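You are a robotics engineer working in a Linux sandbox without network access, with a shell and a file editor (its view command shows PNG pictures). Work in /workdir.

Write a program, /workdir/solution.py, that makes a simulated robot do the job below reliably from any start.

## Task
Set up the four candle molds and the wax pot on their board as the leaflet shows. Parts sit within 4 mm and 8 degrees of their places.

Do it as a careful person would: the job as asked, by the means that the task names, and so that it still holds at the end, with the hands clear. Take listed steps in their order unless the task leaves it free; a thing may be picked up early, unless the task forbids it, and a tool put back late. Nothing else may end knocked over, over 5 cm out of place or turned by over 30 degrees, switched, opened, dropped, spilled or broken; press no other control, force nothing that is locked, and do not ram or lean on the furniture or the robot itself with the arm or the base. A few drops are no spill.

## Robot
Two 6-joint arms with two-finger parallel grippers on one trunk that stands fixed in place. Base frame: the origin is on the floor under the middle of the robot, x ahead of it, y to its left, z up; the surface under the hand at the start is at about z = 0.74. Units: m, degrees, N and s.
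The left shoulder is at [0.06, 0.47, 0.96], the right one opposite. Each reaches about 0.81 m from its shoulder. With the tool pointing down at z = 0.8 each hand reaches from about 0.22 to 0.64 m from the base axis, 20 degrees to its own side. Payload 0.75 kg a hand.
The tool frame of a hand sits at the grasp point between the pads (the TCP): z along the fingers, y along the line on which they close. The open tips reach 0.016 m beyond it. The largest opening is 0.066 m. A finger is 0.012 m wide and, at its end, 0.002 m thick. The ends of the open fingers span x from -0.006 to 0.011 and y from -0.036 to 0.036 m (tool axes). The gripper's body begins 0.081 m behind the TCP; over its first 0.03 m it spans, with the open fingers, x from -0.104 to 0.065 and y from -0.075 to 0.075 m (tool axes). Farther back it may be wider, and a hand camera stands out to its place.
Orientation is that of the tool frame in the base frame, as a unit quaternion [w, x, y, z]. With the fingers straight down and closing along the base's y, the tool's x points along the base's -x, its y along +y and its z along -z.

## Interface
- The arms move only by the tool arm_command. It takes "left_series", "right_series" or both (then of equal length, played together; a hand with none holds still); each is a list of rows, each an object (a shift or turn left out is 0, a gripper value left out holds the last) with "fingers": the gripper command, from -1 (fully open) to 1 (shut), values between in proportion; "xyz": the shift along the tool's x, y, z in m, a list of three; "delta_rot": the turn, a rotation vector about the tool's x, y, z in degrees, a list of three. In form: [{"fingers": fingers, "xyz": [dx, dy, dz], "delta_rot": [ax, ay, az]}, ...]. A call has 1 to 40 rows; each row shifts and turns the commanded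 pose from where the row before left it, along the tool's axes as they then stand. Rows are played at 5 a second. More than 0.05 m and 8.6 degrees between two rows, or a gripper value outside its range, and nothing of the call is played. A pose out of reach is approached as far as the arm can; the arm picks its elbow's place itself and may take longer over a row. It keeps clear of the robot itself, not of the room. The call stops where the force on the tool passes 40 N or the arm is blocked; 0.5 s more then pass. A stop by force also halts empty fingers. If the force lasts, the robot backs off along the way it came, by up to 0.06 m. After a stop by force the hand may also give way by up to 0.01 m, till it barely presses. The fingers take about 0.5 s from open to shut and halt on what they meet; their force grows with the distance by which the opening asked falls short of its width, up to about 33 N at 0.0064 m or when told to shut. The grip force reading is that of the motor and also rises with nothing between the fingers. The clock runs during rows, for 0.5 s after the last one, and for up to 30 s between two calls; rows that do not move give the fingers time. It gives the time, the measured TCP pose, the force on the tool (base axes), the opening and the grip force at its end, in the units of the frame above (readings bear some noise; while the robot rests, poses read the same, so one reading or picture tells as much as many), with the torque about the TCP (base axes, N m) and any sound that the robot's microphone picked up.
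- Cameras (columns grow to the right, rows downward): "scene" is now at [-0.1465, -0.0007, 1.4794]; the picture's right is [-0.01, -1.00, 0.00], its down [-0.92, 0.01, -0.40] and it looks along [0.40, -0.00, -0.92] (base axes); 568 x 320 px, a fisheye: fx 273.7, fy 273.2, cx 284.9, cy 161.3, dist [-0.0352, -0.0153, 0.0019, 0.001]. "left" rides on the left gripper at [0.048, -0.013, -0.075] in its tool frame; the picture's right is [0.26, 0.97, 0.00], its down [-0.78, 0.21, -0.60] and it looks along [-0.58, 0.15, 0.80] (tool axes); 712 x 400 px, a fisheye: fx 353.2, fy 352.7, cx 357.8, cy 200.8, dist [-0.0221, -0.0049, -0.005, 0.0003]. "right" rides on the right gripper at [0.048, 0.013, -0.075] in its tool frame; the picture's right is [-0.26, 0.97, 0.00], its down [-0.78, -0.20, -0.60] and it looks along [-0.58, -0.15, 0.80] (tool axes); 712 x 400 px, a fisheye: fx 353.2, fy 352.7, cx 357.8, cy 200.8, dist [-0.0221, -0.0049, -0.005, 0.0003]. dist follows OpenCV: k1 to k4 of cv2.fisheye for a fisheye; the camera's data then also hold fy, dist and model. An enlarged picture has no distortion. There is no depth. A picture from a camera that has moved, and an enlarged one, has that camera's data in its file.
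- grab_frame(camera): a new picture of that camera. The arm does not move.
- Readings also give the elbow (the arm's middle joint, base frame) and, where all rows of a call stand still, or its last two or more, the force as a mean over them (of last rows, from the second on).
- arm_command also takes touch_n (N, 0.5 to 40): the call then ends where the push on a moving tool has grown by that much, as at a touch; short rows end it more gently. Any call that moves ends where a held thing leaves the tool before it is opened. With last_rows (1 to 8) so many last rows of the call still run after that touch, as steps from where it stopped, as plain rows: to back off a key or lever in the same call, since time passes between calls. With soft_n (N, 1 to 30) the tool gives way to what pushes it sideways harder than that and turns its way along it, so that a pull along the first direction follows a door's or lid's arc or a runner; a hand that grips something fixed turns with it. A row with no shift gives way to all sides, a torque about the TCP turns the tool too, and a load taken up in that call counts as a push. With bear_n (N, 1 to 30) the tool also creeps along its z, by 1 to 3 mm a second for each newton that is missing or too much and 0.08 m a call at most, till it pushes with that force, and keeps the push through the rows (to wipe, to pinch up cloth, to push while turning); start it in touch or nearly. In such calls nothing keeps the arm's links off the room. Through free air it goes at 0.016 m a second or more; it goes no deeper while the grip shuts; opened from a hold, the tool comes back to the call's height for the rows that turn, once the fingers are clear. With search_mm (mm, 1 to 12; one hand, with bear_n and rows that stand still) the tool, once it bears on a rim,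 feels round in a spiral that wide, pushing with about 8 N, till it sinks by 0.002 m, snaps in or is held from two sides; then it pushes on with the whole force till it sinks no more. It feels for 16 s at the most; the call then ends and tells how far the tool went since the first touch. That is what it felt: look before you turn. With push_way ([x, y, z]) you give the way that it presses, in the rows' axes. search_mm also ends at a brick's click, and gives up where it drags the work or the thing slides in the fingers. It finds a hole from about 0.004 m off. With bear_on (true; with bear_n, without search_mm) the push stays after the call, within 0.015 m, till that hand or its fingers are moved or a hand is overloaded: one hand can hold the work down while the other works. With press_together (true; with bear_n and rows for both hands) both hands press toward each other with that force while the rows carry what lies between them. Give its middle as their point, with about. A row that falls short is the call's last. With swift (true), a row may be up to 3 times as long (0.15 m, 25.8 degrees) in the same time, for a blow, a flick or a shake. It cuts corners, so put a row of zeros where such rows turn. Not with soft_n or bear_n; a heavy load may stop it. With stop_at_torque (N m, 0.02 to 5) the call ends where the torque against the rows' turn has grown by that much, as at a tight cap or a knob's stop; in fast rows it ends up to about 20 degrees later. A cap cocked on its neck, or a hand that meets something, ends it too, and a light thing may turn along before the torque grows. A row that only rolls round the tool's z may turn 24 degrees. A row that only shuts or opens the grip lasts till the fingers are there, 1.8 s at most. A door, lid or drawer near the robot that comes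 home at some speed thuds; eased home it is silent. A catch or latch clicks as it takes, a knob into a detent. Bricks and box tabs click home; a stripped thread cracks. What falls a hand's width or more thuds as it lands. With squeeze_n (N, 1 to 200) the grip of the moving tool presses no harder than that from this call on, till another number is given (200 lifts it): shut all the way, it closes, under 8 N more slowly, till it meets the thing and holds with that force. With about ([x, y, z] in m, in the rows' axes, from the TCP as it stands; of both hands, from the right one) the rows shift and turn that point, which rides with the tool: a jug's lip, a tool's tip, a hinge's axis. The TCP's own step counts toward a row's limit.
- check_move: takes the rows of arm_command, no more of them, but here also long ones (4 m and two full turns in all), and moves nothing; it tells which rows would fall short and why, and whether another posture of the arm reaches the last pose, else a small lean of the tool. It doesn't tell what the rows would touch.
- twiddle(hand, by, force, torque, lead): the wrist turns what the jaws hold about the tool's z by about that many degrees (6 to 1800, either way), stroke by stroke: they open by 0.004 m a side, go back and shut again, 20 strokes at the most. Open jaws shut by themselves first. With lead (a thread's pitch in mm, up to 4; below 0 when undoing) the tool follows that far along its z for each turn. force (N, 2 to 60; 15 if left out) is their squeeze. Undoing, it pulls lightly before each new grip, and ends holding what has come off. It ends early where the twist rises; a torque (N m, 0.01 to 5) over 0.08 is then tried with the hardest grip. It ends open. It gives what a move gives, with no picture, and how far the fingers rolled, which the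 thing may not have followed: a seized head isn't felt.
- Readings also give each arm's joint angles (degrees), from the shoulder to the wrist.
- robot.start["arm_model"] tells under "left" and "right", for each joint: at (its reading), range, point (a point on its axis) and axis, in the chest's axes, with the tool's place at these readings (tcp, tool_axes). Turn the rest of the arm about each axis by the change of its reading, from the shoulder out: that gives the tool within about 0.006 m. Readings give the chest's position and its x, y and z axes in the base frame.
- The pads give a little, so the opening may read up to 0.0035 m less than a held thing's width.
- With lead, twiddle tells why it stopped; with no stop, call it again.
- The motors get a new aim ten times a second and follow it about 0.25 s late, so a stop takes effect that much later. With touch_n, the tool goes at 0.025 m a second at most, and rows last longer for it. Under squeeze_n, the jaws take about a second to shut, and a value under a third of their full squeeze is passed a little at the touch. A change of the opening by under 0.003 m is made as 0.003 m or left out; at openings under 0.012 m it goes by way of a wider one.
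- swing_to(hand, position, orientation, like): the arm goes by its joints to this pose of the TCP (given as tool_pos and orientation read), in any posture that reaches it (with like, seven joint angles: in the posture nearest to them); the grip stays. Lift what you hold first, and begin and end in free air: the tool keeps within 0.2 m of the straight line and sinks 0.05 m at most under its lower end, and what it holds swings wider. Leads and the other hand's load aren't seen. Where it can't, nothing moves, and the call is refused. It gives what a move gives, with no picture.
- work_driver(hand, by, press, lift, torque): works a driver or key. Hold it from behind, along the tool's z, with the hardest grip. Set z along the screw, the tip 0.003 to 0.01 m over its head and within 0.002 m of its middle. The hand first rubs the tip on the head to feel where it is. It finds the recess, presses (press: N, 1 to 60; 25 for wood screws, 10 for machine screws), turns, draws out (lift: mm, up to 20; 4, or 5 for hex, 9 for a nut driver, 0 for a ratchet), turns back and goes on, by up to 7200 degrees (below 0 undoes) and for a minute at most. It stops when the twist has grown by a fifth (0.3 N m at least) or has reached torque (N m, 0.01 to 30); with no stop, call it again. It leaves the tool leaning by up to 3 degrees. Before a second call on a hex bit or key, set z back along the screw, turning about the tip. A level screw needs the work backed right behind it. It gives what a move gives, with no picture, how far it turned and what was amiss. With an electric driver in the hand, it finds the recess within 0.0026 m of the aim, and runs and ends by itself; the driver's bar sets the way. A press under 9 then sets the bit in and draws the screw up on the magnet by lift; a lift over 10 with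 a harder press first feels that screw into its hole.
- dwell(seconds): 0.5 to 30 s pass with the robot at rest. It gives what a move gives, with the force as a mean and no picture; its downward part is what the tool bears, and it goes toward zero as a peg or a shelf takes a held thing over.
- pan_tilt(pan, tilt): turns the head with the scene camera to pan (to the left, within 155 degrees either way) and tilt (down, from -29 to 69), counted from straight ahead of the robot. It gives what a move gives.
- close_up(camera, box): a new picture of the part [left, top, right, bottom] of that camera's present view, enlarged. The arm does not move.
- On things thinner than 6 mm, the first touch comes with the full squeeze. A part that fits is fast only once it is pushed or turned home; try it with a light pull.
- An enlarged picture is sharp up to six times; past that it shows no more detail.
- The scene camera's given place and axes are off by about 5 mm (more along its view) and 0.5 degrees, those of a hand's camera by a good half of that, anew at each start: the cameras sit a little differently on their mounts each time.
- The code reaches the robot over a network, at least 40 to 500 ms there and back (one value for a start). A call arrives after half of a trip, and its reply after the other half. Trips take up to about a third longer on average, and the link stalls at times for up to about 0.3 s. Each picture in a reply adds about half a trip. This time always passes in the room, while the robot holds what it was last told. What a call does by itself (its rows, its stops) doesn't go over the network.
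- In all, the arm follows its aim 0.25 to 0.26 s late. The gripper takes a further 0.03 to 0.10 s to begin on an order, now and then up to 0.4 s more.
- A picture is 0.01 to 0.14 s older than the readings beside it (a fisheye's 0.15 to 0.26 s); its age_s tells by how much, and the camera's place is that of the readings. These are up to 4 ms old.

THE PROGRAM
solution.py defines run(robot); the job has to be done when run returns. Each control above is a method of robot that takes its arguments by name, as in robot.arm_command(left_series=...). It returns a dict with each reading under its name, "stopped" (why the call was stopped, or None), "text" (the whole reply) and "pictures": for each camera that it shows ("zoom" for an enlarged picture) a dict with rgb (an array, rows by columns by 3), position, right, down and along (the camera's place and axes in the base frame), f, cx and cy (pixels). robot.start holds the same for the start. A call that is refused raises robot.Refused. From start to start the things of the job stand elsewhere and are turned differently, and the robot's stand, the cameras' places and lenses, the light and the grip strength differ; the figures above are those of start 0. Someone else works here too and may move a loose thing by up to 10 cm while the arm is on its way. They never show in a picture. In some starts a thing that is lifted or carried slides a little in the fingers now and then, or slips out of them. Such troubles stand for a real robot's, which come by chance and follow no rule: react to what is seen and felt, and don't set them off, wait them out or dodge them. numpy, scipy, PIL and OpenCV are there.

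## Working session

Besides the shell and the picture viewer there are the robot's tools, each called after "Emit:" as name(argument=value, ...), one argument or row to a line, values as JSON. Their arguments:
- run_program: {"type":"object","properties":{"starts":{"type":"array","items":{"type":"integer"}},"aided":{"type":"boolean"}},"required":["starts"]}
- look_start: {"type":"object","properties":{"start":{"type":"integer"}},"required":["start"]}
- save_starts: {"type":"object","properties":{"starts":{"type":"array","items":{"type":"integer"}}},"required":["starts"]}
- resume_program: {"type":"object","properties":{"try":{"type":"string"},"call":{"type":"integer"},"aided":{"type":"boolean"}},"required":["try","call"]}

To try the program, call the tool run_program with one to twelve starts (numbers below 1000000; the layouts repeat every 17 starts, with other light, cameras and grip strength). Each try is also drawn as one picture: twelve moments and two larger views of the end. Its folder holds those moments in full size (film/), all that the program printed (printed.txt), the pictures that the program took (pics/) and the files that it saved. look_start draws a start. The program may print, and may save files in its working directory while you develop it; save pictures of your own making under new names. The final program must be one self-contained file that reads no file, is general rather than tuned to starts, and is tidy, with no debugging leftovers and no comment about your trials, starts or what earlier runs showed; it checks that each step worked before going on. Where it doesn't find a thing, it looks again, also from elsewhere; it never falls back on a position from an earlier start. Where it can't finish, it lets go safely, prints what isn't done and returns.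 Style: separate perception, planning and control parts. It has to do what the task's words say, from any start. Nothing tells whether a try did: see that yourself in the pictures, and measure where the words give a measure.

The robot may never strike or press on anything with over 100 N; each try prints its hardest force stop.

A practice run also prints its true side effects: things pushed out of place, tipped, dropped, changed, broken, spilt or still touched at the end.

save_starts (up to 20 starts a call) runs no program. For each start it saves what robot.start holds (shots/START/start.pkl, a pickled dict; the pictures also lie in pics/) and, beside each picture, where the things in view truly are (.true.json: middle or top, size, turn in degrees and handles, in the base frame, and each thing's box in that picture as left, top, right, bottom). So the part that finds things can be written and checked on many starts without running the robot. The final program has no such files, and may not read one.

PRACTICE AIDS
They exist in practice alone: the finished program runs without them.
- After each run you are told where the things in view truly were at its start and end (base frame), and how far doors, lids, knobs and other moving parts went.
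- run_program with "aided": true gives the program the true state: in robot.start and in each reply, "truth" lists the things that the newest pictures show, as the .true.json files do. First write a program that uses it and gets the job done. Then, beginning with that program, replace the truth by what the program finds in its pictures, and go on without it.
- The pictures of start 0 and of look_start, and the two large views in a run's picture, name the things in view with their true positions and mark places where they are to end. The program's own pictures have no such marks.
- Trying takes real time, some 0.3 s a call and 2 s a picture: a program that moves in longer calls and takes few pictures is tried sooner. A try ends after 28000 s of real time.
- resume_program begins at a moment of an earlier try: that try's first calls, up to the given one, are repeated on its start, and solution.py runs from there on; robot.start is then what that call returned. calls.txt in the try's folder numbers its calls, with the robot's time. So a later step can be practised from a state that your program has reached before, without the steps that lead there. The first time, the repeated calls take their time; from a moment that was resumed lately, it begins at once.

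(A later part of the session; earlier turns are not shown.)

```bash
cd /workdir; cat src/70_job.py
```

```text
# ======================================================================================================================
# The job
# ======================================================================================================================

PARKED = np.array([-21, -18.5, 115.5, 0, 83, -21]) * DEG
TRIED_OFFSETS = np.array([(0, 0, 0), (0, 0, 0), (1, 1, 0), (-1, -1, 0), (0, 0, 0), (1, -1, 0), (-1, 1, 0), (0, 0, 0)]) * MM
SCAN_SPOTS = np.array(list(itertools.product((0.34, 0.55), (-0.42, -0.14, 0.14, 0.42), (TABLE_Z,))))
CLEAR_HEIGHT = 0.98
MOST_ATTEMPTS = 8


class Job:
    def __init__(self, robot):
        self.link, self.scene, self.places = Link(robot), Scene(), leaflet_steps()
        self.arms = [Arm(self.link, side) for side in ("left", "right")]
        self.eyes, self.planner = Eyes(self.link, self.scene), Planner(self.scene, self.arms)

    def run(self):
        for task in (self.work, self.withdraw):
            try:
                task()
            except Trouble as trouble:
                print(f"Giving up: {trouble}.")
        undone = Counter(place.kind.name for place in self.places if place not in self.scene.placed)
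        print("Not in place: " + ", ".join(f"{count} x {name}" for name, count in undone.items()) if undone
              else "All parts are in place.")

    def work(self):
        while len(self.scene.placed) < len(self.places):
            self.next_step()

    def next_step(self):
        """Fills the next place. After a setback it takes stock and tries again, in other postures where it can."""
        setbacks, upset = 0, False
        for arm in self.arms:
            arm.mishaps.clear()
        for _ in range(MOST_ATTEMPTS):
            try:
                if upset:
                    self.recover()
                self.get_bearings(setbacks)
                upset = False
                if self.fill(self.planner.next_place(self.places), setbacks):
                    return
            except Trouble as trouble:
                print(f"Setback: {trouble}.")
                setbacks, upset = setbacks + 1, True
                for arm in self.arms:
                    arm.mishaps.append(arm.angles())
        raise Trouble("too many setbacks")

    def withdraw(self):
        """Puts down what is still held and takes the hands away."""
        self.free_hands()
        for arm in self.arms:
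            if arm.load:
                self.put_down(arm)
            self.park(arm)

    def free_hands(self):
        """Notes what has slipped from the fingers, and takes the empty hands away."""
        self.link.call("dwell", seconds=1)
        for arm in self.arms:
            if arm.load and arm.width() < 1.5 * MM:
                arm.load.fall()
                arm.load = None
            if not arm.load and not is_parked(arm):
                arm.set_fingers(max(arm.opening, arm.width()))
                with suppress(Trouble):
                    arm.move(backed(arm.pose, 30 * MM))
                self.park(arm)

    def recover(self):
        """Frees the hands after a setback. One that holds a part rises with it and takes the grip as it now is."""
        self.free_hands()
        for arm in self.arms:
            if arm.load:
                self.travel(arm, climb(arm, arm.angles(), CLEAR_HEIGHT)[-1])
                self.eyes.check_load(arm)
                arm.grip = Grip(inverse(arm.load.local), arm.grip.width, arm.grip.opening, 0)

    def get_bearings(self, setbacks):
        """Finds out what isn't known: where the cameras sit, where the things are and how the arms' readings are off."""
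        for arm in self.arms:
            if not arm.mount_measured:
                self.travel(arm, PARKED + np.array([0, 0, 0, 0, 0, 20 * DEG]) * setbacks)
                self.eyes.find_mount(arm)
        for part in self.scene.lost():
            if part.fell_from is not None:
                self.look_round(part)
        if self.scene.board.lost or (self.scene.lost() and setbacks % 3 < 2):
            for arm in self.arms:
                self.park(arm)
            self.eyes.survey()
        for arm in self.arms[::-1]:
            self.calibrate(arm)
        if self.scene.lost():
            self.comb_table(self.scene.lost()[0].pose[:3, 3])

    def calibrate(self, arm):
        tried = []
        while len(arm.calibration.samples) < 5:
            if len(tried) == 10:
                self.scene.board.lost = True
                raise Trouble(f"the {arm.side} camera doesn't find the board")
            tried.append(self.planner.calibration_posture(arm, tried))
            self.go(arm, arm.calibration.forward(tried[-1]))
            self.eyes.calibrate(arm)

    def look_round(self, part):
        """Looks for a fallen part from several sides."""
        spot, looks = part.fell_from[:3, 3] - (0, 0, 0.02), []
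        arm = self.planner.nearest_arm(spot)
        arm.set_fingers(WIDEST)
        for angles in self.planner.postures_round(arm, spot):
            self.go(arm, arm.calibration.forward(angles))
            looks.append(self.eyes.hand_view(arm, square_round(spot, 0.1), 0))
        if looks:
            self.eyes.find_fallen(part, looks)

    def comb_table(self, last_seen):
        """Looks for lost things from the hands, outward from where one was last seen."""
        for spot in sorted(SCAN_SPOTS, key=lambda spot: np.linalg.norm(spot - last_seen)):
            arm = self.planner.nearest_arm(spot)
            if self.scene.lost() and not arm.load and self.look_at(arm, spot, 0.26):
                self.eyes.scan(arm, spot)

    def look_at(self, arm, spot, height):
        """Brings a hand's camera to a height above a spot; tells whether it could."""
        postures = self.planner.viewing_postures(arm, [spot], [height])
        if postures:
            self.go(arm, arm.calibration.forward(postures[0]))
        return bool(postures)

    def travel(self, arm, angles):
        arm.follow(self.planner.route(arm, angles), 0.6 if arm.load else 1.0)

    def park(self, arm):
        if not is_parked(arm):
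            self.travel(arm, PARKED)

    def go(self, arm, tool, alone=True):
        """Brings a hand to a pose over the top of everything; if alone, with the other hand out of the way."""
        for other in self.arms:
            if other is not arm and alone:
                self.park(other)
        angles = arm.calibration.solve(tool)
        if not np.isfinite(angles).all():
            raise Trouble(f"the {arm.side} arm doesn't reach there")
        self.travel(arm, angles)

    def fill(self, place, setbacks):
        """Brings a part to a place, or as far as a spot on the table on the way there; tells whether it has arrived."""
        board = self.scene.board
        for part in self.planner.parts_for(place, self.places):
            seat = part.kind.nearest_alike(place.seat, inverse(board.pose) @ part.pose)
            if part.fell_from is not None and is_near(part.pose, board.pose @ seat):
                part.base, part.berths[board] = board, seat
                return self.confirm(self.planner.nearest_arm(part.pose[:3, 3]), part, place)
            if plan := self.planner.plan(part, place, setbacks):
                return self.carry_out(plan, part, place)
            if part.base in self.arms:
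                return self.put_down(part.base)
        raise Trouble(f"no {place.kind.name} is to be seen that a hand can bring to its place")

    def carry_out(self, plan, part, place):
        arm, seat = plan.put.arm, inverse(self.scene.board.pose) @ plan.put.where
        if not plan.take.arm.load:
            self.take(plan.take, part)
        for giving, taking in plan.meetings:
            self.hand_over(giving, taking)
        if plan.arrives:
            self.insert(arm, seat, place)
            return self.confirm(arm, part, place)
        self.go(arm, arm.pose_for(raised(plan.put.where, HOVER)))
        self.eyes.check_load(arm)
        self.set_down(arm, plan.put.where)
        return False

    def confirm(self, arm, part, place):
        """Checks that a part sits in its place, if need be with a second look from higher up."""
        if not (self.eyes.is_seated(arm, part) or self.look_at(arm, part.middle(), 0.17) and self.eyes.is_seated(arm, part)):
            part.fall()
            raise Trouble(f"the {part.kind.name} doesn't sit in its place")
        self.scene.placed[place] = part
        print(f"Placed a {part.kind.name}.")
        return True

    def close_on(self, arm, grip, part):
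        """Goes in from the stand-off and shuts the fingers on the part, which they centre and square up."""
        tool, tips = part.pose @ grip.tool, pose(FINGER_TIP)
        arm.settle(backed(tool, STAND_OFF / 2), FINGER_TIP, 1.2 * MM)
        arm.move(tool, 0.3)
        arm.settle(tool, FINGER_TIP, 0.8 * MM)
        if arm.miss(tool, FINGER_TIP) > 5 * MM:
            raise Trouble(f"the fingers don't get round the {part.kind.name}")
        arm.set_fingers(0.0)
        if not max(1.5 * MM, grip.width - 4.5 * MM) < arm.width() < grip.width + 2.5 * MM:
            arm.set_fingers(grip.opening)
            raise Trouble(f"the fingers missed the {part.kind.name}")
        off = step_between(tips, inverse(arm.pose) @ tool @ tips) * (1, 0, 1, 0, 1, 0)
        arm.load, arm.grip, arm.first_hold = part, grip, nudged(tips, off) @ inverse(grip.tool @ tips)
        part.base, part.local, part.fell_from = arm, arm.first_hold, None

    def take(self, stance, part):
        arm, part.pose, part.handled = stance.arm, stance.where, True
        arm.set_fingers(stance.grip.opening)
        self.go(arm, backed(stance.tool(), STAND_OFF))
        self.eyes.find_part(arm, part)
        self.close_on(arm, stance.grip, part)
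        arm.move(raised(arm.pose, LIFT), 0.25, free=False)
        self.eyes.check_load(arm)

    def let_go(self, arm):
        arm.load = None
        arm.set_fingers(arm.grip.opening)
        arm.move(backed(arm.pose, STAND_OFF), 0.4)

    def hand_over(self, giving, taking):
        giver, taker, part = giving.arm, taking.arm, giving.arm.load
        self.go(giver, giver.pose_for(giving.where))
        self.eyes.check_load(giver)
        giver.first_hold = part.local = part.local @ inverse(giving.where) @ taking.where
        taker.set_fingers(taking.grip.opening)
        self.go(taker, backed(part.pose @ taking.grip.tool, STAND_OFF), alone=False)
        self.eyes.find_part(taker, part)
        self.close_on(taker, taking.grip, part)
        self.let_go(giver)
        giver.move(backed(giver.pose, STAND_OFF))
        self.park(giver)
        self.eyes.check_load(taker)

    def set_down(self, arm, where):
        self.lower(arm, where, 0)
        arm.load.base, arm.load.local = None, shifted(where, (arm.load.pose - where)[:3, 3] * (1, 1, 0))
        self.let_go(arm)

    def put_down(self, arm):
        """Gets rid of a load that can't be taken any farther as it is held. It may topple once it is let go."""
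        part, where = arm.load, self.planner.resting_place(arm)
        self.go(arm, arm.pose_for(raised(where, HOVER)))
        self.set_down(arm, where)
        part.fall()

    def lower(self, arm, seat, end):
        """Lowers the load in growing strides to a height above a seat, or till something bears it; gives its height."""
        height = aimed = arm.load.pose[2, 3] - seat[2, 3]
        stride, unloaded = 8 * MM, arm.upward_force()
        while height > end + 1.5 * MM:
            goal = (end or -2.5 * MM) if aimed > end else aimed - 3 * MM
            aimed, stride = aimed - stride if aimed - stride > goal + 2 * MM else goal, min(stride + 2 * MM, 16 * MM)
            arm.move(arm.pose_for(raised(seat, aimed)), 0.2, free=False)
            height = arm.load.pose[2, 3] - seat[2, 3]
            if height - aimed > (2.5 if arm.upward_force() > unloaded + 4.5 else 9) * MM:
                break
        return height

    def line_up(self, arm, seat, gates, gate, height, offset):
        """Brings the load's foot to a height just above a gate, and gives the seat as it has to be aimed for there."""
        board, free = self.scene.board, gate == max(gates)
        for _ in range(3):
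            self.eyes.watch(arm, raised(board.pose @ seat, gate)[:3, 3], gates[gate], free)
            goal = board.pose @ shifted(seat, self.planner.guides_offset(gates[gate]) + offset)
            tool, foot = arm.pose_for(raised(goal, height)), arm.load.local[:3, 3]
            near = arm.miss(tool, foot) < 2.5 * MM or not free
            arm.settle(tool, foot, (0.6 if near else 1.5) * MM, free)
            if near:
                break
        return goal

    def pass_gate(self, arm, seat, gates, gate):
        """Lowers the load through a gate to the next one or to its seat, trying to each side where it is held up."""
        end, rim = max((other + 3 * MM for other in gates if other < gate), default=0), gate
        for attempt, offset in enumerate(TRIED_OFFSETS):
            goal = self.line_up(arm, seat, gates, gate, rim + 3 * MM, offset)
            height = self.lower(arm, goal, end)
            if height < end + np.clip(0.4 * (gate - end), (2.2 + 0.2 * attempt) * MM, 8 * MM):
                return
            rim = max(gate, height)
            arm.move(arm.pose_for(raised(goal, rim + 4 * MM)), free=False)
        raise Trouble(f"the {arm.load.kind.name} doesn't go in")

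    def insert(self, arm, seat, place):
        """Puts the load into a place; the seat is that of the place, turned or canted as the load is to go in."""
        board, part = self.scene.board, arm.load
        self.go(arm, arm.pose_for(raised(board.pose @ seat, max(place.gates) + HOVER)))
        part.berths[board] = part.kind.nearest_alike(place.seat, seat)
        for gate in sorted(place.gates, reverse=True):
            self.pass_gate(arm, seat, place.gates, gate)
        part.put_on(board)
        self.let_go(arm)


def is_parked(arm):
    return np.abs(arm.angles() - PARKED).max() < 5 * DEG


def run(robot):
    Job(robot).run()
```

```bash
cd /workdir; cat tools/dbg.py; cat tools/skip.py; cat tools/build.py; cat tools/st.py
```

```text
# ---- debug harness ----
import pickle, io, os, time, traceback, sys
np.set_printoptions(precision=2, suppress=True, linewidth=220)
class DBG:
    out=None; n=0; k=0; job=None; truth={}; depth=0; log=[]; sight=[]; dir='.'; cpu=0; snap=True
def tr(*a):
    J=DBG.job
    DBG.out.write('%4d %6.1f '%(DBG.n,J.link.readings.get('t',0) if J else 0)+'  '*DBG.depth+' '.join(str(x) for x in a)+'\n'); DBG.out.flush()
def mm(v): return '('+' '.join('%.1f'%(x*1e3) for x in np.ravel(v))+')'
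def dg(v): return '('+' '.join('%.1f'%(x/DEG) for x in np.ravel(v))+')'
def _names():
    N={}
    for k,v in list(globals().items()):
        if isinstance(v,Kind):
            N[id(v)]=('K',k); N[id(v.shape)]=('S',k)
            for i,g in enumerate(v.grips+v.spare_grips): N[id(g)]=('G',k,i)
    return N
class _P(pickle.Pickler):
    def persistent_id(s,o):
        if o is s.robot: return ('R',)
        if o is s.robot.Refused: return ('X',)
        if isinstance(o,View): return ('N',)
        if isinstance(o,Place): return ('P',[i for i,p in enumerate(DBG.job.places) if p is o][0]) if any(p is o for p in DBG.job.places) else None
        return s.N.get(id(o))
class _U(pickle.Unpickler):
    def persistent_load(s,p):
        g=globals()
        return {'R':lambda:s.robot,'X':lambda:s.robot.Refused,'N':lambda:None,'K':lambda:g[p[1]],'S':lambda:g[p[1]].shape,'G':lambda:(g[p[1]].grips+g[p[1]].spare_grips)[p[2]],'P':lambda:s.places[p[1]]}[p[0]]()
    def find_class(s,m,n): return globals()[n] if n in globals() and isinstance(globals()[n],type) and not m.startswith(('numpy','scipy')) else super().find_class(m,n)
def freeze(obj):
    J=DBG.job; f=io.BytesIO(); p=_P(f); p.robot=J.link.robot; p.N=_names()
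    keep=J.link.readings; J.link.readings={k:v for k,v in keep.items() if k not in('pictures','truth','text')}
    import types
    m=sys.modules.get(Job.__module__)
    if m is None or getattr(m,'Job',None) is not Job:
        m=types.ModuleType(Job.__module__) if m is None else m; sys.modules[Job.__module__]=m
        for k,v in globals().items():
            if isinstance(v,type): setattr(m,k,v)
    try: p.dump(obj)
    finally: J.link.readings=keep
    return f.getvalue()
def thaw(b,robot):
    u=_U(io.BytesIO(b)); u.robot=robot; u.places=leaflet_steps(); return u.load()
_call=Link.call
def call(self,name,**a):
    r=_call(self,name,**a); DBG.n+=1
    if r.get('truth'):
        for t in r['truth']: DBG.truth[t['name'],t.get('id',tuple(np.round(t['centre'],2)))]=t
        DBG.last=r['truth']
    e={k:v for k,v in r.items() if k!='pictures'}
    e['pictures']={c:{**{k:v for k,v in p.items() if k!='rgb'},'png':cv2.imencode('.png',p['rgb'][:,:,::-1])[1] if not os.path.isdir('pics') else None} for c,p in (r.get('pictures') or {}).items()}
    DBG.log.append((name,a,e))
    if r.get('stopped'): tr('STOPPED',r['stopped'])
    if 'heard' in r.get('text','') or 'sound' in r.get('text',''): tr('SOUND',[l for l in r['text'].split('\n') if 'heard' in l or 'sound' in l])
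    return r
Link.call=call
_si=Sighting.__init__
def si(self,*a,**k): _si(self,*a,**k); DBG.sight.append(self)
Sighting.__init__=si
def overlay(sightings,gamma=0.7,scale=1,raw=False):
    view=sightings[0].view
    im=(255*(view.rgb/255).clip(0,1)**gamma).astype(np.uint8)
    if scale!=1: im=cv2.resize(im,None,fx=scale,fy=scale,interpolation=cv2.INTER_CUBIC)
    for s in ([] if raw else sightings):
        s.pick_edges(most=1500)
        if len(s.points)==0: continue
        s.measure(4)
        ok=((np.abs(s.offsets)<max(1.2,0.3*MM*s.scale()))&(s.weights>0.3)).any(axis=1)
        for p,o in zip(s.pixels,ok): cv2.circle(im,tuple((((p+0.5)*scale-0.5)*16).astype(int)),20,(0,255,255) if o else (255,0,255),-1,cv2.LINE_AA,4)
    return im
TN={'board':'mold board','wide panel':'side panel','narrow panel':'side panel','collar':'clamp collar','bridge':'long bridge'}
def true_board():
    for t in getattr(DBG,'last',[]):
        if t['name']=='mold board': DBG.tb=t
    t=getattr(DBG,'tb',None)
    if t is None: return None
    y=t['yaw']*DEG; y+=np.pi*round((yaw_of(DBG.job.scene.board.pose)-y)/np.pi)
    return upright(*t['centre'][:2],TABLE_Z,y)
def vs_truth(thing):
    B=true_board()
    if B is None: return ''
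    W=B@inverse(DBG.job.scene.board.pose); P=W@thing.pose
    c=carry(P,thing.shape.middle)
    ts=[t for t in DBG.last if t['name']==TN.get(thing.kind.name,thing.kind.name)]
    if not ts: return ''
    t=min(ts,key=lambda t:np.linalg.norm(np.array(t['centre'])-c))
    e=B[:3,:3].T@(c-np.array(t['centre']))
    if np.linalg.norm(e)>0.04: return ''
    return 'ERR %s yaw %.1f tilt %.1f/%s'%(mm(e),wrapped(yaw_of(P)-t['yaw']*DEG,np.pi/2)/DEG if thing.kind.folds else 0,lean_of(P)/DEG,t.get('tilt'))
def inb(p):
    r=inverse(DBG.job.scene.board.pose)@p
    return mm(r[:3,3])+dg([np.arctan2(r[0,2],r[2,2]),np.arctan2(r[1,2],r[2,2]),yaw_of(r)])
def wrap_eye(name):
    f=getattr(Eyes,name)
    def g(self,*a,**k):
        DBG.sight=[]; n0=DBG.n; sc=DBG.job.scene
        if DBG.snap:
            os.makedirs('snap',exist_ok=True); open('snap/%04d_%s.pkl'%(n0+1,name),'wb').write(freeze((DBG.job,a,k)))
        arm=a[0] if a and isinstance(a[0],Arm) else None
        before={t:t.pose for t in sc.all}; lost=sc.lost(); hold=arm.load.local if arm and arm.load else None; t0=time.process_time(); res='RAISED'; tool=arm.pose if arm else None
        try:
            res=f(self,*a,**k); return res
        finally:
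            dt=time.process_time()-t0
            if lost:
                for t in sc.all:
                    if t in lost or t not in before: tr('  ',t.kind.name,'LOST' if t.lost else mm(t.pose[:3,3])+dg([yaw_of(t.pose),lean_of(t.pose)])+' '+vs_truth(t))
            if arm is None or name=='scan':
                DBG.sight=[Sighting(v,t,sc.things()) for v in dict.fromkeys(s.view for s in list(DBG.sight)) for t in sc.things()]
                tr(name.upper(),'%.1fs'%dt)
            ss=list({(id(s.view),id(s.thing)):s for s in DBG.sight}.values()); txt=[]
            if arm and name!='scan':
                for s in ss:
                    th=s.thing
                    if not isinstance(th,Thing): txt.append('b%.2f/%d'%(s.support(),len(s.points)))
                    elif th not in before: continue
                    elif th.kind in (BOARD,RACK,BLOCK):
                        c=carry(inverse(before[th]),arm.pose[:3,3])*(1,1,0)
                        txt.append('%s%.2f/%d'%(th.kind.name[0],s.support(),len(s.points))+mm(carry(th.pose,c)-carry(before[th],c)))
                    elif th is arm.load:
                        d=step_between(hold,th.local)
                        txt+=['L%.2f/%d'%(s.support(),len(s.points)),'dh'+mm(d[:3])+dg(d[3:]),'@'+inb(th.pose),vs_truth(th)]
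                    else: txt+=['| %s %.2f/%d'%(th.kind.name[:6],s.support(),len(s.points)),'@'+inb(th.pose),vs_truth(th)]
                if name=='calibrate':
                    d=step_between(tool,arm.pose); txt.append('dT'+mm(d[:3])+'%.1f'%(np.linalg.norm(d[3:])/DEG))
                tr(name.upper(),arm.side[0],*txt,'%.1fs'%dt,'' if res is None else res)
            for i,v in enumerate(dict.fromkeys(s.view for s in ss)):
                os.makedirs('ov',exist_ok=True)
                cv2.imwrite('ov/%04d_%s.jpg'%(n0+1+i,name),overlay([s for s in ss if s.view is v and (s.thing in sc.all or not isinstance(s.thing,Thing))] or ss[:1])[:,:,::-1],[1,92])
    setattr(Eyes,name,g)
for _n in ('survey','scan','find_mount','calibrate','find_part','check_load','watch','is_seated'): wrap_eye(_n)
def wrap(cls,name,pre=None,post=None):
    f=getattr(cls,name)
    def g(self,*a,**k):
        if pre: tr(name,pre(self,*a,**k))
        n0=DBG.n; DBG.depth+=bool(pre)
        try: r=f(self,*a,**k)
        finally: DBG.depth-=bool(pre)
        if post:
            m=post(self,r,DBG.n-n0,*a,**k)
            if m is not None: tr(name,m)
        return r
    setattr(cls,name,g)
_ff=Eyes.find_fallen
def ff(self,part,looks):
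    os.makedirs('snap',exist_ok=True);os.makedirs('ov',exist_ok=True);t0=time.process_time()
    open('snap/%04d_fallen.pkl'%DBG.n,'wb').write(freeze((DBG.job,part,[(v.camera,b) for v,b in looks])))
    merit,found=search_fallen(*zip(*looks),part,self.scene.things());t=Thing(part.kind,found)
    if merit>LEAST_MERIT: part.pose,part.lost=found,False
    tr('FALLEN',part.kind.name,'%.2f'%merit,'moved',mm(found[:3,3]-part.fell_from[:3,3]),'lean %.0f'%(lean_of(found)/DEG),vs_truth(t),'%.1fs'%(time.process_time()-t0))
    cv2.imwrite('ov/%04d_fallen.jpg'%DBG.n,np.hstack([overlay([Sighting(v,t,b)]) for v,b in looks])[:,:,::-1])
Eyes.find_fallen=ff
def sdesc(st):
    T=st.tool();q=st.arm.calibration.solve(T)/DEG
    return '%s lean%.0f c%.1f w%.0f q%s'%(st.arm.side[0],np.arccos(np.clip(-T[2,2],-1,1))/DEG,st.cost,st.grip.width*1e3,q.round().astype(int))
def frc(arm): return 'F'+str(np.array(arm.link.readings[arm.side+'_wrist_force']).round(0).astype(int))
def _fill(s,place,n):
    if DBG.snap:
        os.makedirs('snap',exist_ok=True); open('snap/%04d_fill.pkl'%DBG.n,'wb').write(freeze(DBG.job))
    return '%s %s'%(place.kind.name,mm(place.seat[:3,3]))
wrap(Job,'fill',_fill); wrap(Job,'pass_gate',lambda s,arm,seat,gates,gate:mm(gate)); wrap(Job,'recover',lambda s,*a:'')
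wrap(Job,'take',lambda s,st,p:sdesc(st)); wrap(Job,'insert',lambda s,arm,seat,g:sdesc(Stance(arm,arm.grip,s.scene.board.pose@seat,0))); wrap(Job,'set_down',lambda s,arm,w:sdesc(Stance(arm,arm.grip,w,0))); wrap(Job,'hand_over',lambda s,a,b:sdesc(a)+' -> '+sdesc(b))
wrap(Job,'lower',None,lambda s,r,n,arm,goal,h:'n%d to %.1f off%s @%s %s %s'%(n,h*1e3,mm(arm.load.pose[:3,3]-goal[:3,3]),inb(arm.load.pose),frc(arm),vs_truth(arm.load) if 0 else ''))
wrap(Arm,'settle',None,lambda s,r,n,tool,point,tol,free=1:'n%d off%s %.1f %s'%(n,mm(carry(s.pose,point)-carry(tool,point)),apart(s.pose,tool)[1]/DEG,frc(s)))
wrap(Arm,'set_fingers',None,lambda s,r,n,o:'%.1f -> %.1f g%.1f %s'%(o*1e3,s.width()*1e3,s.link.readings[s.side+'_gripper_force'],frc(s)) if n else None)
_print=print
def print(*a):
    _print(*a)
    if DBG.out: tr('PRINT',*a)
def run(robot):
    DBG.out=open('trace.txt','w'); t0=time.process_time()
    try:
        if RESUME:
            DBG.job=thaw(RESUME[1],robot); DBG.n=RESUME[0]; DBG.job.link.readings.update(robot.start); DBG.job.run()
        else:
            DBG.job=Job(robot); DBG.last=robot.start.get('truth') or []; DBG.job.run()
    except BaseException as e:
        tr(traceback.format_exc()); print('EXC',repr(e))
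    finally:
        print('placed',len(DBG.job.scene.placed),'calls',DBG.n,'t',DBG.job.link.readings.get('t'),'cpu',round(time.process_time()-t0))
        pickle.dump(DBG.log,open('calls.pkl','wb'))
RESUME=None

_init=Job.__init__
def init(self,robot):
    _init(self,robot)
    st=int(os.getcwd().split('start')[-1])
    if st//17%2==1: self.places=self.places[8:]
Job.__init__=init
import glob,sys
def build(out,extra=()):
    parts=[open(f).read().strip('\n') for f in sorted(glob.glob('/workdir/src/[0-9]*.py'))+list(extra)]
    open(out,'w').write('\n\n\n'.join(parts)+'\n')
if __name__=='__main__':
    build('/workdir/tools/S.py')
    if len(sys.argv)>1: build('/workdir/solution.py',[] if sys.argv[1]=='final' else sys.argv[1:])
import sys,glob,re,numpy as np
# st.py run-prefix : one line per run with notable events
for d in sorted(glob.glob('/workdir/runs/%s*'%sys.argv[1])):
    out=[];part='';gate='';tries=0;lo={}
    L=open(d+'/trace.txt').read().split('\n')
    for l in L:
        m=re.match(r'\s*(\d+)\s+[\d.]+\s+(\S+)\s*(.*)',l)
        if not m:
            if l and not l.startswith(' '): out.append(l[:110])
            continue
        n,w,r=m.groups()
        if w=='fill': part=r.split(' (')[0]
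        if w in('pass_gate','set_down'): gate=r[:8];tries=0
        if w=='lower':
            tries+=1
            if tries>1: out.append('%s:%s%s#%d'%(n,part,gate,tries))
            f=np.abs(np.array(re.search(r'F\[(.*?)\]',r).group(1).split(),float)).max()
            if f>11: out.append('%s:%s F%d'%(n,part,f))
        if w in('PRINT',) and not r.startswith(('placed','Placed','EXC','All parts')): out.append('%s:%s %s'%(n,part,r.replace('; the commanded pose is now the measured one','')[:100]))
        if w=='FALLEN': out.append('%s:FALLEN %s'%(n,r))
        if w=='SOUND': out.append('%s:%s %s'%(n,part,r[:60]))
        if w in('hand_over','set_down'): out.append('%s:%s %s'%(n,part,w))
        if w in('WATCH','CHECK_LOAD','FIND_PART','IS_SEATED'):
            for k,s in re.findall(r'(?:\b([Lbrp])|\| \S+ \S*\s*)(\d\.\d\d)/\d\d',r):
                key=w[:2]+k+('.'+part[:8] if k in('','L') else '')
                if float(s)<lo.get(key,(9,))[0]: lo[key]=(float(s),n)
            m=re.search(r'dh\((.*?)\)\((.*?)\)',r)
            if m:
                a,b=[np.array(x.split(),float) for x in m.groups()]
                if np.abs(a).max()>2 or np.abs(b).max()>3: out.append('%s:%s dh%s%s'%(n,part,a,b))
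    print(d.split('/')[-1],'; '.join(out))
    print('    low:',' '.join('%s=%.2f@%s'%(k,*v) for k,v in sorted(lo.items(),key=lambda x:x[1])[:6] if v[0]<0.6))
```

```bash
cd /workdir; cat src/00_head.py src/10_geometry.py src/20_shape.py src/21_models.py
```

```text
"""Sets up the candle mold set on its board, step by step as its leaflet shows.

Perception fits edge models of the parts to enlarged camera pictures and learns how far the arms' readings are off.
Planning picks a hand and a grasp that reach and clear both ends of each move, with a hand-over where one arm can't.
Control steers the soft arms by their joint readings and sets the parts down under the eye of the cameras.
Lengths are in metres; a pose is a 4 x 4 matrix; a part's own frame has its origin in the middle of its foot.
"""
import itertools
from collections import Counter
from contextlib import suppress
from dataclasses import dataclass
from functools import cached_property, lru_cache

import cv2
import numpy as np
from scipy.spatial import ConvexHull, KDTree
from scipy.spatial.transform import Rotation

MM = 0.001
DEG = np.pi / 180
TABLE_Z = 0.74
# ======================================================================================================================
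# Geometry
# ======================================================================================================================


def rotation(vector):
    return cv2.Rodrigues(np.array(vector, float))[0]


def pose(xyz=(0, 0, 0), turn=(0, 0, 0)):
    """The pose at xyz, turned by a rotation vector or matrix."""
    result = np.eye(4)
    result[:3, :3] = turn if np.ndim(turn) == 2 else rotation(turn)
    result[:3, 3] = xyz
    return result


def upright(x, y, z, yaw=0.0):
    return pose((x, y, z), (0, 0, yaw))


def inverse(frame):
    return pose(-frame[:3, :3].T @ frame[:3, 3], frame[:3, :3].T)


def carry(frame, points):
    return np.asarray(points) @ frame[:3, :3].T + frame[:3, 3]


def shifted(frame, xyz):
    """The pose moved along the base's axes."""
    return pose(xyz) @ frame


def raised(frame, height):
    return shifted(frame, (0, 0, height))


def nudged(frame, step):
    """The pose moved by a shift and a rotation vector in its own axes."""
    return frame @ pose(step[:3], step[3:])


def step_between(start, end):
    """The step that nudges start into end."""
    change = inverse(start) @ end
    return np.concatenate([change[:3, 3], Rotation.from_matrix(change[:3, :3]).as_rotvec()])


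def apart(first, second):
    """Distance and angle between two poses."""
    step = step_between(first, second)
    return np.linalg.norm(step[:3]), np.linalg.norm(step[3:])


def yaw_of(frame):
    return np.arctan2(frame[1, 0], frame[0, 0])


def lean_of(frame):
    return np.arccos(np.clip(frame[2, 2], -1, 1))


def wrapped(angle, period=2 * np.pi):
    return (angle + period / 2) % period - period / 2


def unit(vectors):
    return vectors / (np.linalg.norm(vectors, axis=-1, keepdims=True) + 1e-12)


def spread(shift, turn):
    """Standard deviations of a pose, from millimetres and degrees (one value or three of each)."""
    return np.concatenate([np.ones(3) * shift * MM, np.ones(3) * turn * DEG])


class Convex:
    """A convex solid, kept as its bounding planes."""

    def __init__(self, corners):
        hull = ConvexHull(corners)
        planes = hull.equations[np.unique(hull.equations.round(6), axis=0, return_index=True)[1]]
        self.normals, self.offsets = planes[:, :3], planes[:, 3]
        self.corners = np.asarray(corners, float)[hull.vertices]
        self.faces = np.asarray(corners, float)[hull.simplices]

    def distance(self, points):
        """How far the points lie outside; near corners this is less than the true distance."""
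        return (self.normals @ np.atleast_2d(points).T + self.offsets[:, None]).max(axis=0)

    def hides(self, eye, points, margin):
        """Which lines of sight from the eye to the points enter the solid, grown by the margin."""
        at_eye = self.normals @ eye + self.offsets - margin
        rate = self.normals @ (points - eye).T
        crossing = -at_eye[:, None] / np.where(np.abs(rate) < 1e-12, 1e-12, rate)
        enters = np.where(rate < 0, crossing, 0).max(axis=0)
        leaves = np.where(rate >= 0, crossing, 1).min(axis=0)
        return (enters > 0) & (enters < np.minimum(leaves, 1))
# ======================================================================================================================
# Models of the things (their measures are in millimetres)
# ======================================================================================================================


class Shape:
    """The edges that a camera can see on a thing, and the solids that make it up."""

    def __init__(self, colour=None, spacing=1.5):
        self.colour, self.spacing = colour, spacing
        self.points, self.tangents = np.zeros((0, 3)), np.zeros((0, 3))
        self.rounds, self.solids = np.zeros((0, 8)), []

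    def samples(self, points, tangents):
        self.points = np.vstack([self.points, points * MM])
        self.tangents = np.vstack([self.tangents, unit(np.broadcast_to(tangents, points.shape))])
        return self

    def line(self, start, end):
        start, end = np.array(start, float), np.array(end, float)
        length = np.linalg.norm(end - start)
        inset = min(0.25, 1.2 / length)
        fractions = np.linspace(inset, 1 - inset, max(3, round(length / self.spacing)))
        return self.samples(start + fractions[:, None] * (end - start), end - start)

    def loop(self, corners):
        for start, end in zip(corners, np.roll(corners, -1, axis=0)):
            self.line(start, end)
        return self

    def rectangle(self, half_x, half_y, z, x=0.0, y=0.0):
        return self.loop([(x + i * half_x, y + j * half_y, z) for i, j in QUADRANTS])

    def circle(self, radius, z, x=0.0):
        angles = np.linspace(0, 2 * np.pi, max(16, round(2 * np.pi * radius / self.spacing)), endpoint=False)
        cos, sin, zero = np.cos(angles), np.sin(angles), 0 * angles
        return self.samples(np.c_[x + radius * cos, radius * sin, zero + z], np.c_[-sin, cos, zero])

    def solid(self, corners):
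        self.solids.append(Convex(np.array(corners, float) * MM))
        return self

    def block(self, half_x, half_y, low, high, x=0.0, y=0.0):
        return self.solid([(x + i * half_x, y + j * half_y, z) for i, j in QUADRANTS for z in (low, high)])

    def uprights(self, half_x, half_y, low, high, x=0.0, y=0.0):
        for i, j in QUADRANTS:
            self.line((x + i * half_x, y + j * half_y, low), (x + i * half_x, y + j * half_y, high))
        return self

    def box(self, half_x, half_y, low, high, x=0.0, y=0.0):
        self.rectangle(half_x, half_y, low, x, y).rectangle(half_x, half_y, high, x, y)
        return self.uprights(half_x, half_y, low, high, x, y).block(half_x, half_y, low, high, x, y)

    def bevelled_box(self, half_x, half_y, height, bevel):
        corners, halves = [], np.array([half_x, half_y, height / 2])
        for axis, side in itertools.product(range(3), (-1, 1)):
            signs = np.insert(np.array(QUADRANTS), axis, side, axis=1)
            corners.append(signs * (halves - bevel * (np.arange(3) != axis)) + (0, 0, height / 2))
            self.loop(corners[-1])
        return self.solid(np.vstack(corners))

    def rod(self, start, end, radius, end_radius=None):
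        """A round solid, whose two outline edges depend on where it is seen from."""
        start, end, end_radius = np.array(start, float), np.array(end, float), end_radius or radius
        length, axis = np.linalg.norm(end - start), unit(end - start)
        flare = (end_radius - radius) / length
        for way in np.arange(1.5, length - 1.4, self.spacing):
            self.rounds = np.vstack([self.rounds, (*(start + way * axis) * MM, *axis, (radius + way * flare) * MM, flare)])
        across = np.linalg.svd(axis[None])[2][1:]
        angles = np.linspace(0, 2 * np.pi, 24 if radius > 5 else 8, endpoint=False)
        ring = np.c_[np.cos(angles), np.sin(angles)] @ across
        return self.solid(np.vstack([start + radius * ring, end + end_radius * ring]))

    def cylinder(self, radius, low, high, top_radius=None):
        self.circle(radius, low).circle(top_radius or radius, high)
        return self.rod((0, 0, low), (0, 0, high), radius, top_radius)

    def edges(self, eye, most=10 ** 4):
        """Points and tangents of the edges that the thing doesn't hide itself from an eye in its frame."""
        centres, axes, radii, flares = np.split(self.rounds, (3, 6, 7), axis=1)
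        along = ((eye - centres) * axes).sum(axis=1, keepdims=True)
        out = eye - centres - along * axes
        cos = np.clip((radii + flares * along) / (np.linalg.norm(out, axis=1, keepdims=True) + 1e-9), -1, 1)
        points, tangents, sideways = [self.points], [self.tangents], np.abs(cos[:, 0]) < 0.95
        for side in (-1, 1):
            radial = cos * unit(out) + side * np.sqrt(1 - cos ** 2) * np.cross(axes, unit(out))
            points.append((centres + radii * radial)[sideways])
            tangents.append(unit(axes + flares * radial)[sideways])
        every = sum(map(len, points)) // most + 1
        points, tangents = np.vstack(points)[::every], np.vstack(tangents)[::every]
        seen = ~self.hides(eye, points, -0.15 * MM)
        return points[seen], tangents[seen]

    def hides(self, eye, points, margin):
        hidden = np.zeros(len(points), bool)
        for solid in self.solids:
            hidden |= solid.hides(eye, points, margin)
        return hidden

    def distance(self, points):
        return np.min([solid.distance(points) for solid in self.solids], axis=0)

    @cached_property
    def corners(self):
        return np.vstack([solid.corners for solid in self.solids])

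    @cached_property
    def size(self):
        return np.ptp(self.corners, axis=0)

    @cached_property
    def middle(self):
        return (self.corners.min(axis=0) + self.corners.max(axis=0)) / 2

    @cached_property
    def skin(self):
        """Points all over the surface, some millimetres apart."""
        stride = np.clip(self.size.max() / 20, 3 * MM, 10 * MM)
        points = [self.corners, self.points]
        for face in np.vstack([solid.faces for solid in self.solids]):
            count = int(np.linalg.norm(face - np.roll(face, 1, axis=0), axis=1).max() / stride) + 1
            i, j = np.tril_indices(count + 1)
            points.append(np.c_[count - i, i - j, j] @ face / count)
        points = np.vstack(points)
        return points[np.unique((points / stride).round(), axis=0, return_index=True)[1]]


QUADRANTS = ((1, 1), (-1, 1), (-1, -1), (1, -1))
# Hue range in degrees and saturation range, after white balance on the table.
COLOURS = {"wood": ((15, 48), (0.25, 1)), "green": ((80, 160), (0.12, 1)), "red": ((-15, 18), (0.45, 1)),
           "blue": ((190, 235), (0.3, 1)), "brass": ((32, 58), (0.4, 1)), "brown": ((5, 38), (0.2, 1))}

BOARD_TOP, BOARD_FLOOR = 28, 8
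PILLAR_X, POCKET_XS, POT_X = -150, (-62, 6, 74), 152
RACK_SLOTS = (-63, -21, 21, 63)
FINGER_TIP = np.array([2.5, 0, 16]) * MM


def board_shape():
    shape = Shape("wood", 2.5).rectangle(200, 50, BOARD_TOP).rectangle(200, 50, 2).block(200, 50, 0, BOARD_TOP - 1.2)
    shape.spacing = 1.8
    shape.rectangle(30.6, 30.6, BOARD_TOP, PILLAR_X).rectangle(29.6, 29.6, BOARD_TOP - 1, PILLAR_X)
    shape.rectangle(24.95, 24.95, BOARD_TOP - 0.3, PILLAR_X)
    for side in (-1, 1):
        shape.rectangle(5.55, 20, BOARD_TOP + 0.15, PILLAR_X + side * 38.5)
    for x in POCKET_XS:
        shape.circle(22.1, BOARD_TOP, x)
    return shape.circle(28.4, BOARD_TOP, POT_X)


def rack_shape():
    shape, ends = Shape("wood", 2.0), [-99] + [y + side * 2.5 for y in RACK_SLOTS for side in (-1, 1)] + [81]
    for low, high in zip(ends[::2], ends[1::2]):
        shape.rectangle(37.5, (high - low) / 2, 23, 0, (high + low) / 2)
    return shape.rectangle(37.5, 90, 0, 0, -9).uprights(37.5, 90, 0, 23, 0, -9).block(37.5, 90, 0, 22.5, 0, -9)


def leaflet_shape():
    sheet = [(0, -211, 0), (0, 211, 0), (150, 211, 260), (150, -211, 260)]
    return Shape(None, 6).loop(sheet).solid(sheet + [(150, -211, 0), (150, 211, 0)])


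def with_funnel(shape, top):
    return shape.rectangle(5.3, 5.3, top).rectangle(2.5, 2.5, top - 2.8)


def seal_shape():
    return with_funnel(Shape("red", 1.2).box(24.6, 24.6, 0, 15).rectangle(23.6, 23.6, 16), 16)


def collar_shape():
    shape = Shape("green", 1.5).rectangle(34.5, 34.5, 0).rectangle(34.5, 34.5, 14).uprights(34.5, 34.5, 0, 14)
    shape.rectangle(23.5, 23.5, 14)
    for side in (-1, 1):
        shape.block(34.5, 5.5, 0, 14, 0, side * 29).block(5.5, 34.5, 0, 14, side * 29, 0)
    for i, j in QUADRANTS:
        for half_x, half_y, x, y in ((5, 2, i * 29.5, j * 10.5), (2, 5, j * 10.5, i * 29.5)):
            shape.rectangle(half_x, half_y, 23.3, x, y).uprights(half_x, half_y, 14, 23.3, x, y)
            shape.block(half_x, half_y, 14, 23.3, x, y)
    return shape


def beam_shape(colour, half):
    """The bridge or a wick bar: a beam on two low feet, with a hole for the pin."""
    shape = Shape(colour, 1.2).rectangle(half, 8, 18).uprights(half, 8, 0, 18).block(half, 8, 4, 18)
    for side in (-1, 1):
        shape.line((5 - half, side * 8, 4), (half - 5, side * 8, 4))
        shape.rectangle(2.5, 8, 0, side * (half - 2.5)).block(2.5, 8, 0, 5, side * (half - 2.5))
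    return with_funnel(shape, 18)


def long_pin_shape():
    return Shape(None, 1.2).rod((0, 0, 0), (0, 0, 99), 2).cylinder(7, 99, 113).circle(5, 115)


def short_pin_shape():
    return Shape("brass", 1.2).cylinder(17, 0, 2).rod((0, 0, 2), (0, 0, 79), 2).circle(2, 79)


def with_handle(shape):
    bends = ((27, 0, 65.4), (47.6, 0, 64.5), (47.6, 0, 35.4), (27, 0, 31.2))
    for start, end in zip(bends, bends[1:]):
        shape.rod(start, end, 2.6)
    return shape


def finger_edges(width):
    """The outline of both fingers as the hand's own camera sees them when they are wide open."""
    shape = Shape(None, 1.0)
    for side in (-1, 1):
        gap, mirror = np.array([0, width / MM / 2, 0]), np.array([1, side, 1])
        for start, end in (((7.4, 0, 16), (-2.4, 0, 16)), ((-2.4, 0, 16), (-18.1, 4.35, -28)),
                           ((7.4, 2.28, 16), (14.8, 17.7, -20))):
            shape.line((gap + start) * mirror, (gap + end) * mirror)
    return shape


@lru_cache(maxsize=None)
def fingers_shape(width):
    blade = [(x, y, 16) for x in (-2.4, 7.4) for y in (0, 2.3)] + [(x, y, -41) for x in (-23, 19.5) for y in (5.3, 26.5)]
    root = [(x, y, z) for x, z in ((-23, -41), (20, -40), (28, -46), (28, -56), (21, -76), (-28, -76), (-28, -56))
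            for y in (5, 27)]
    shape = Shape()
    for side, piece in itertools.product((-1, 1), (blade, root)):
        shape.solid((np.array(piece) + (0, width / MM / 2, 0)) * (1, side, 1))
    return shape


@lru_cache(maxsize=None)
def hand_shape(width):
    """The fingers at an opening, and with a little to spare the rail, the camera, the motor and the wrist."""
    shape = Shape()
    shape.solids += fingers_shape(width).solids
    shape.block(35, 81, -116, -72).block(21, 34, -104, -62, 50)
    return shape.block(47, 32, -154, -87, -63).block(40, 40, -239, -112)
```

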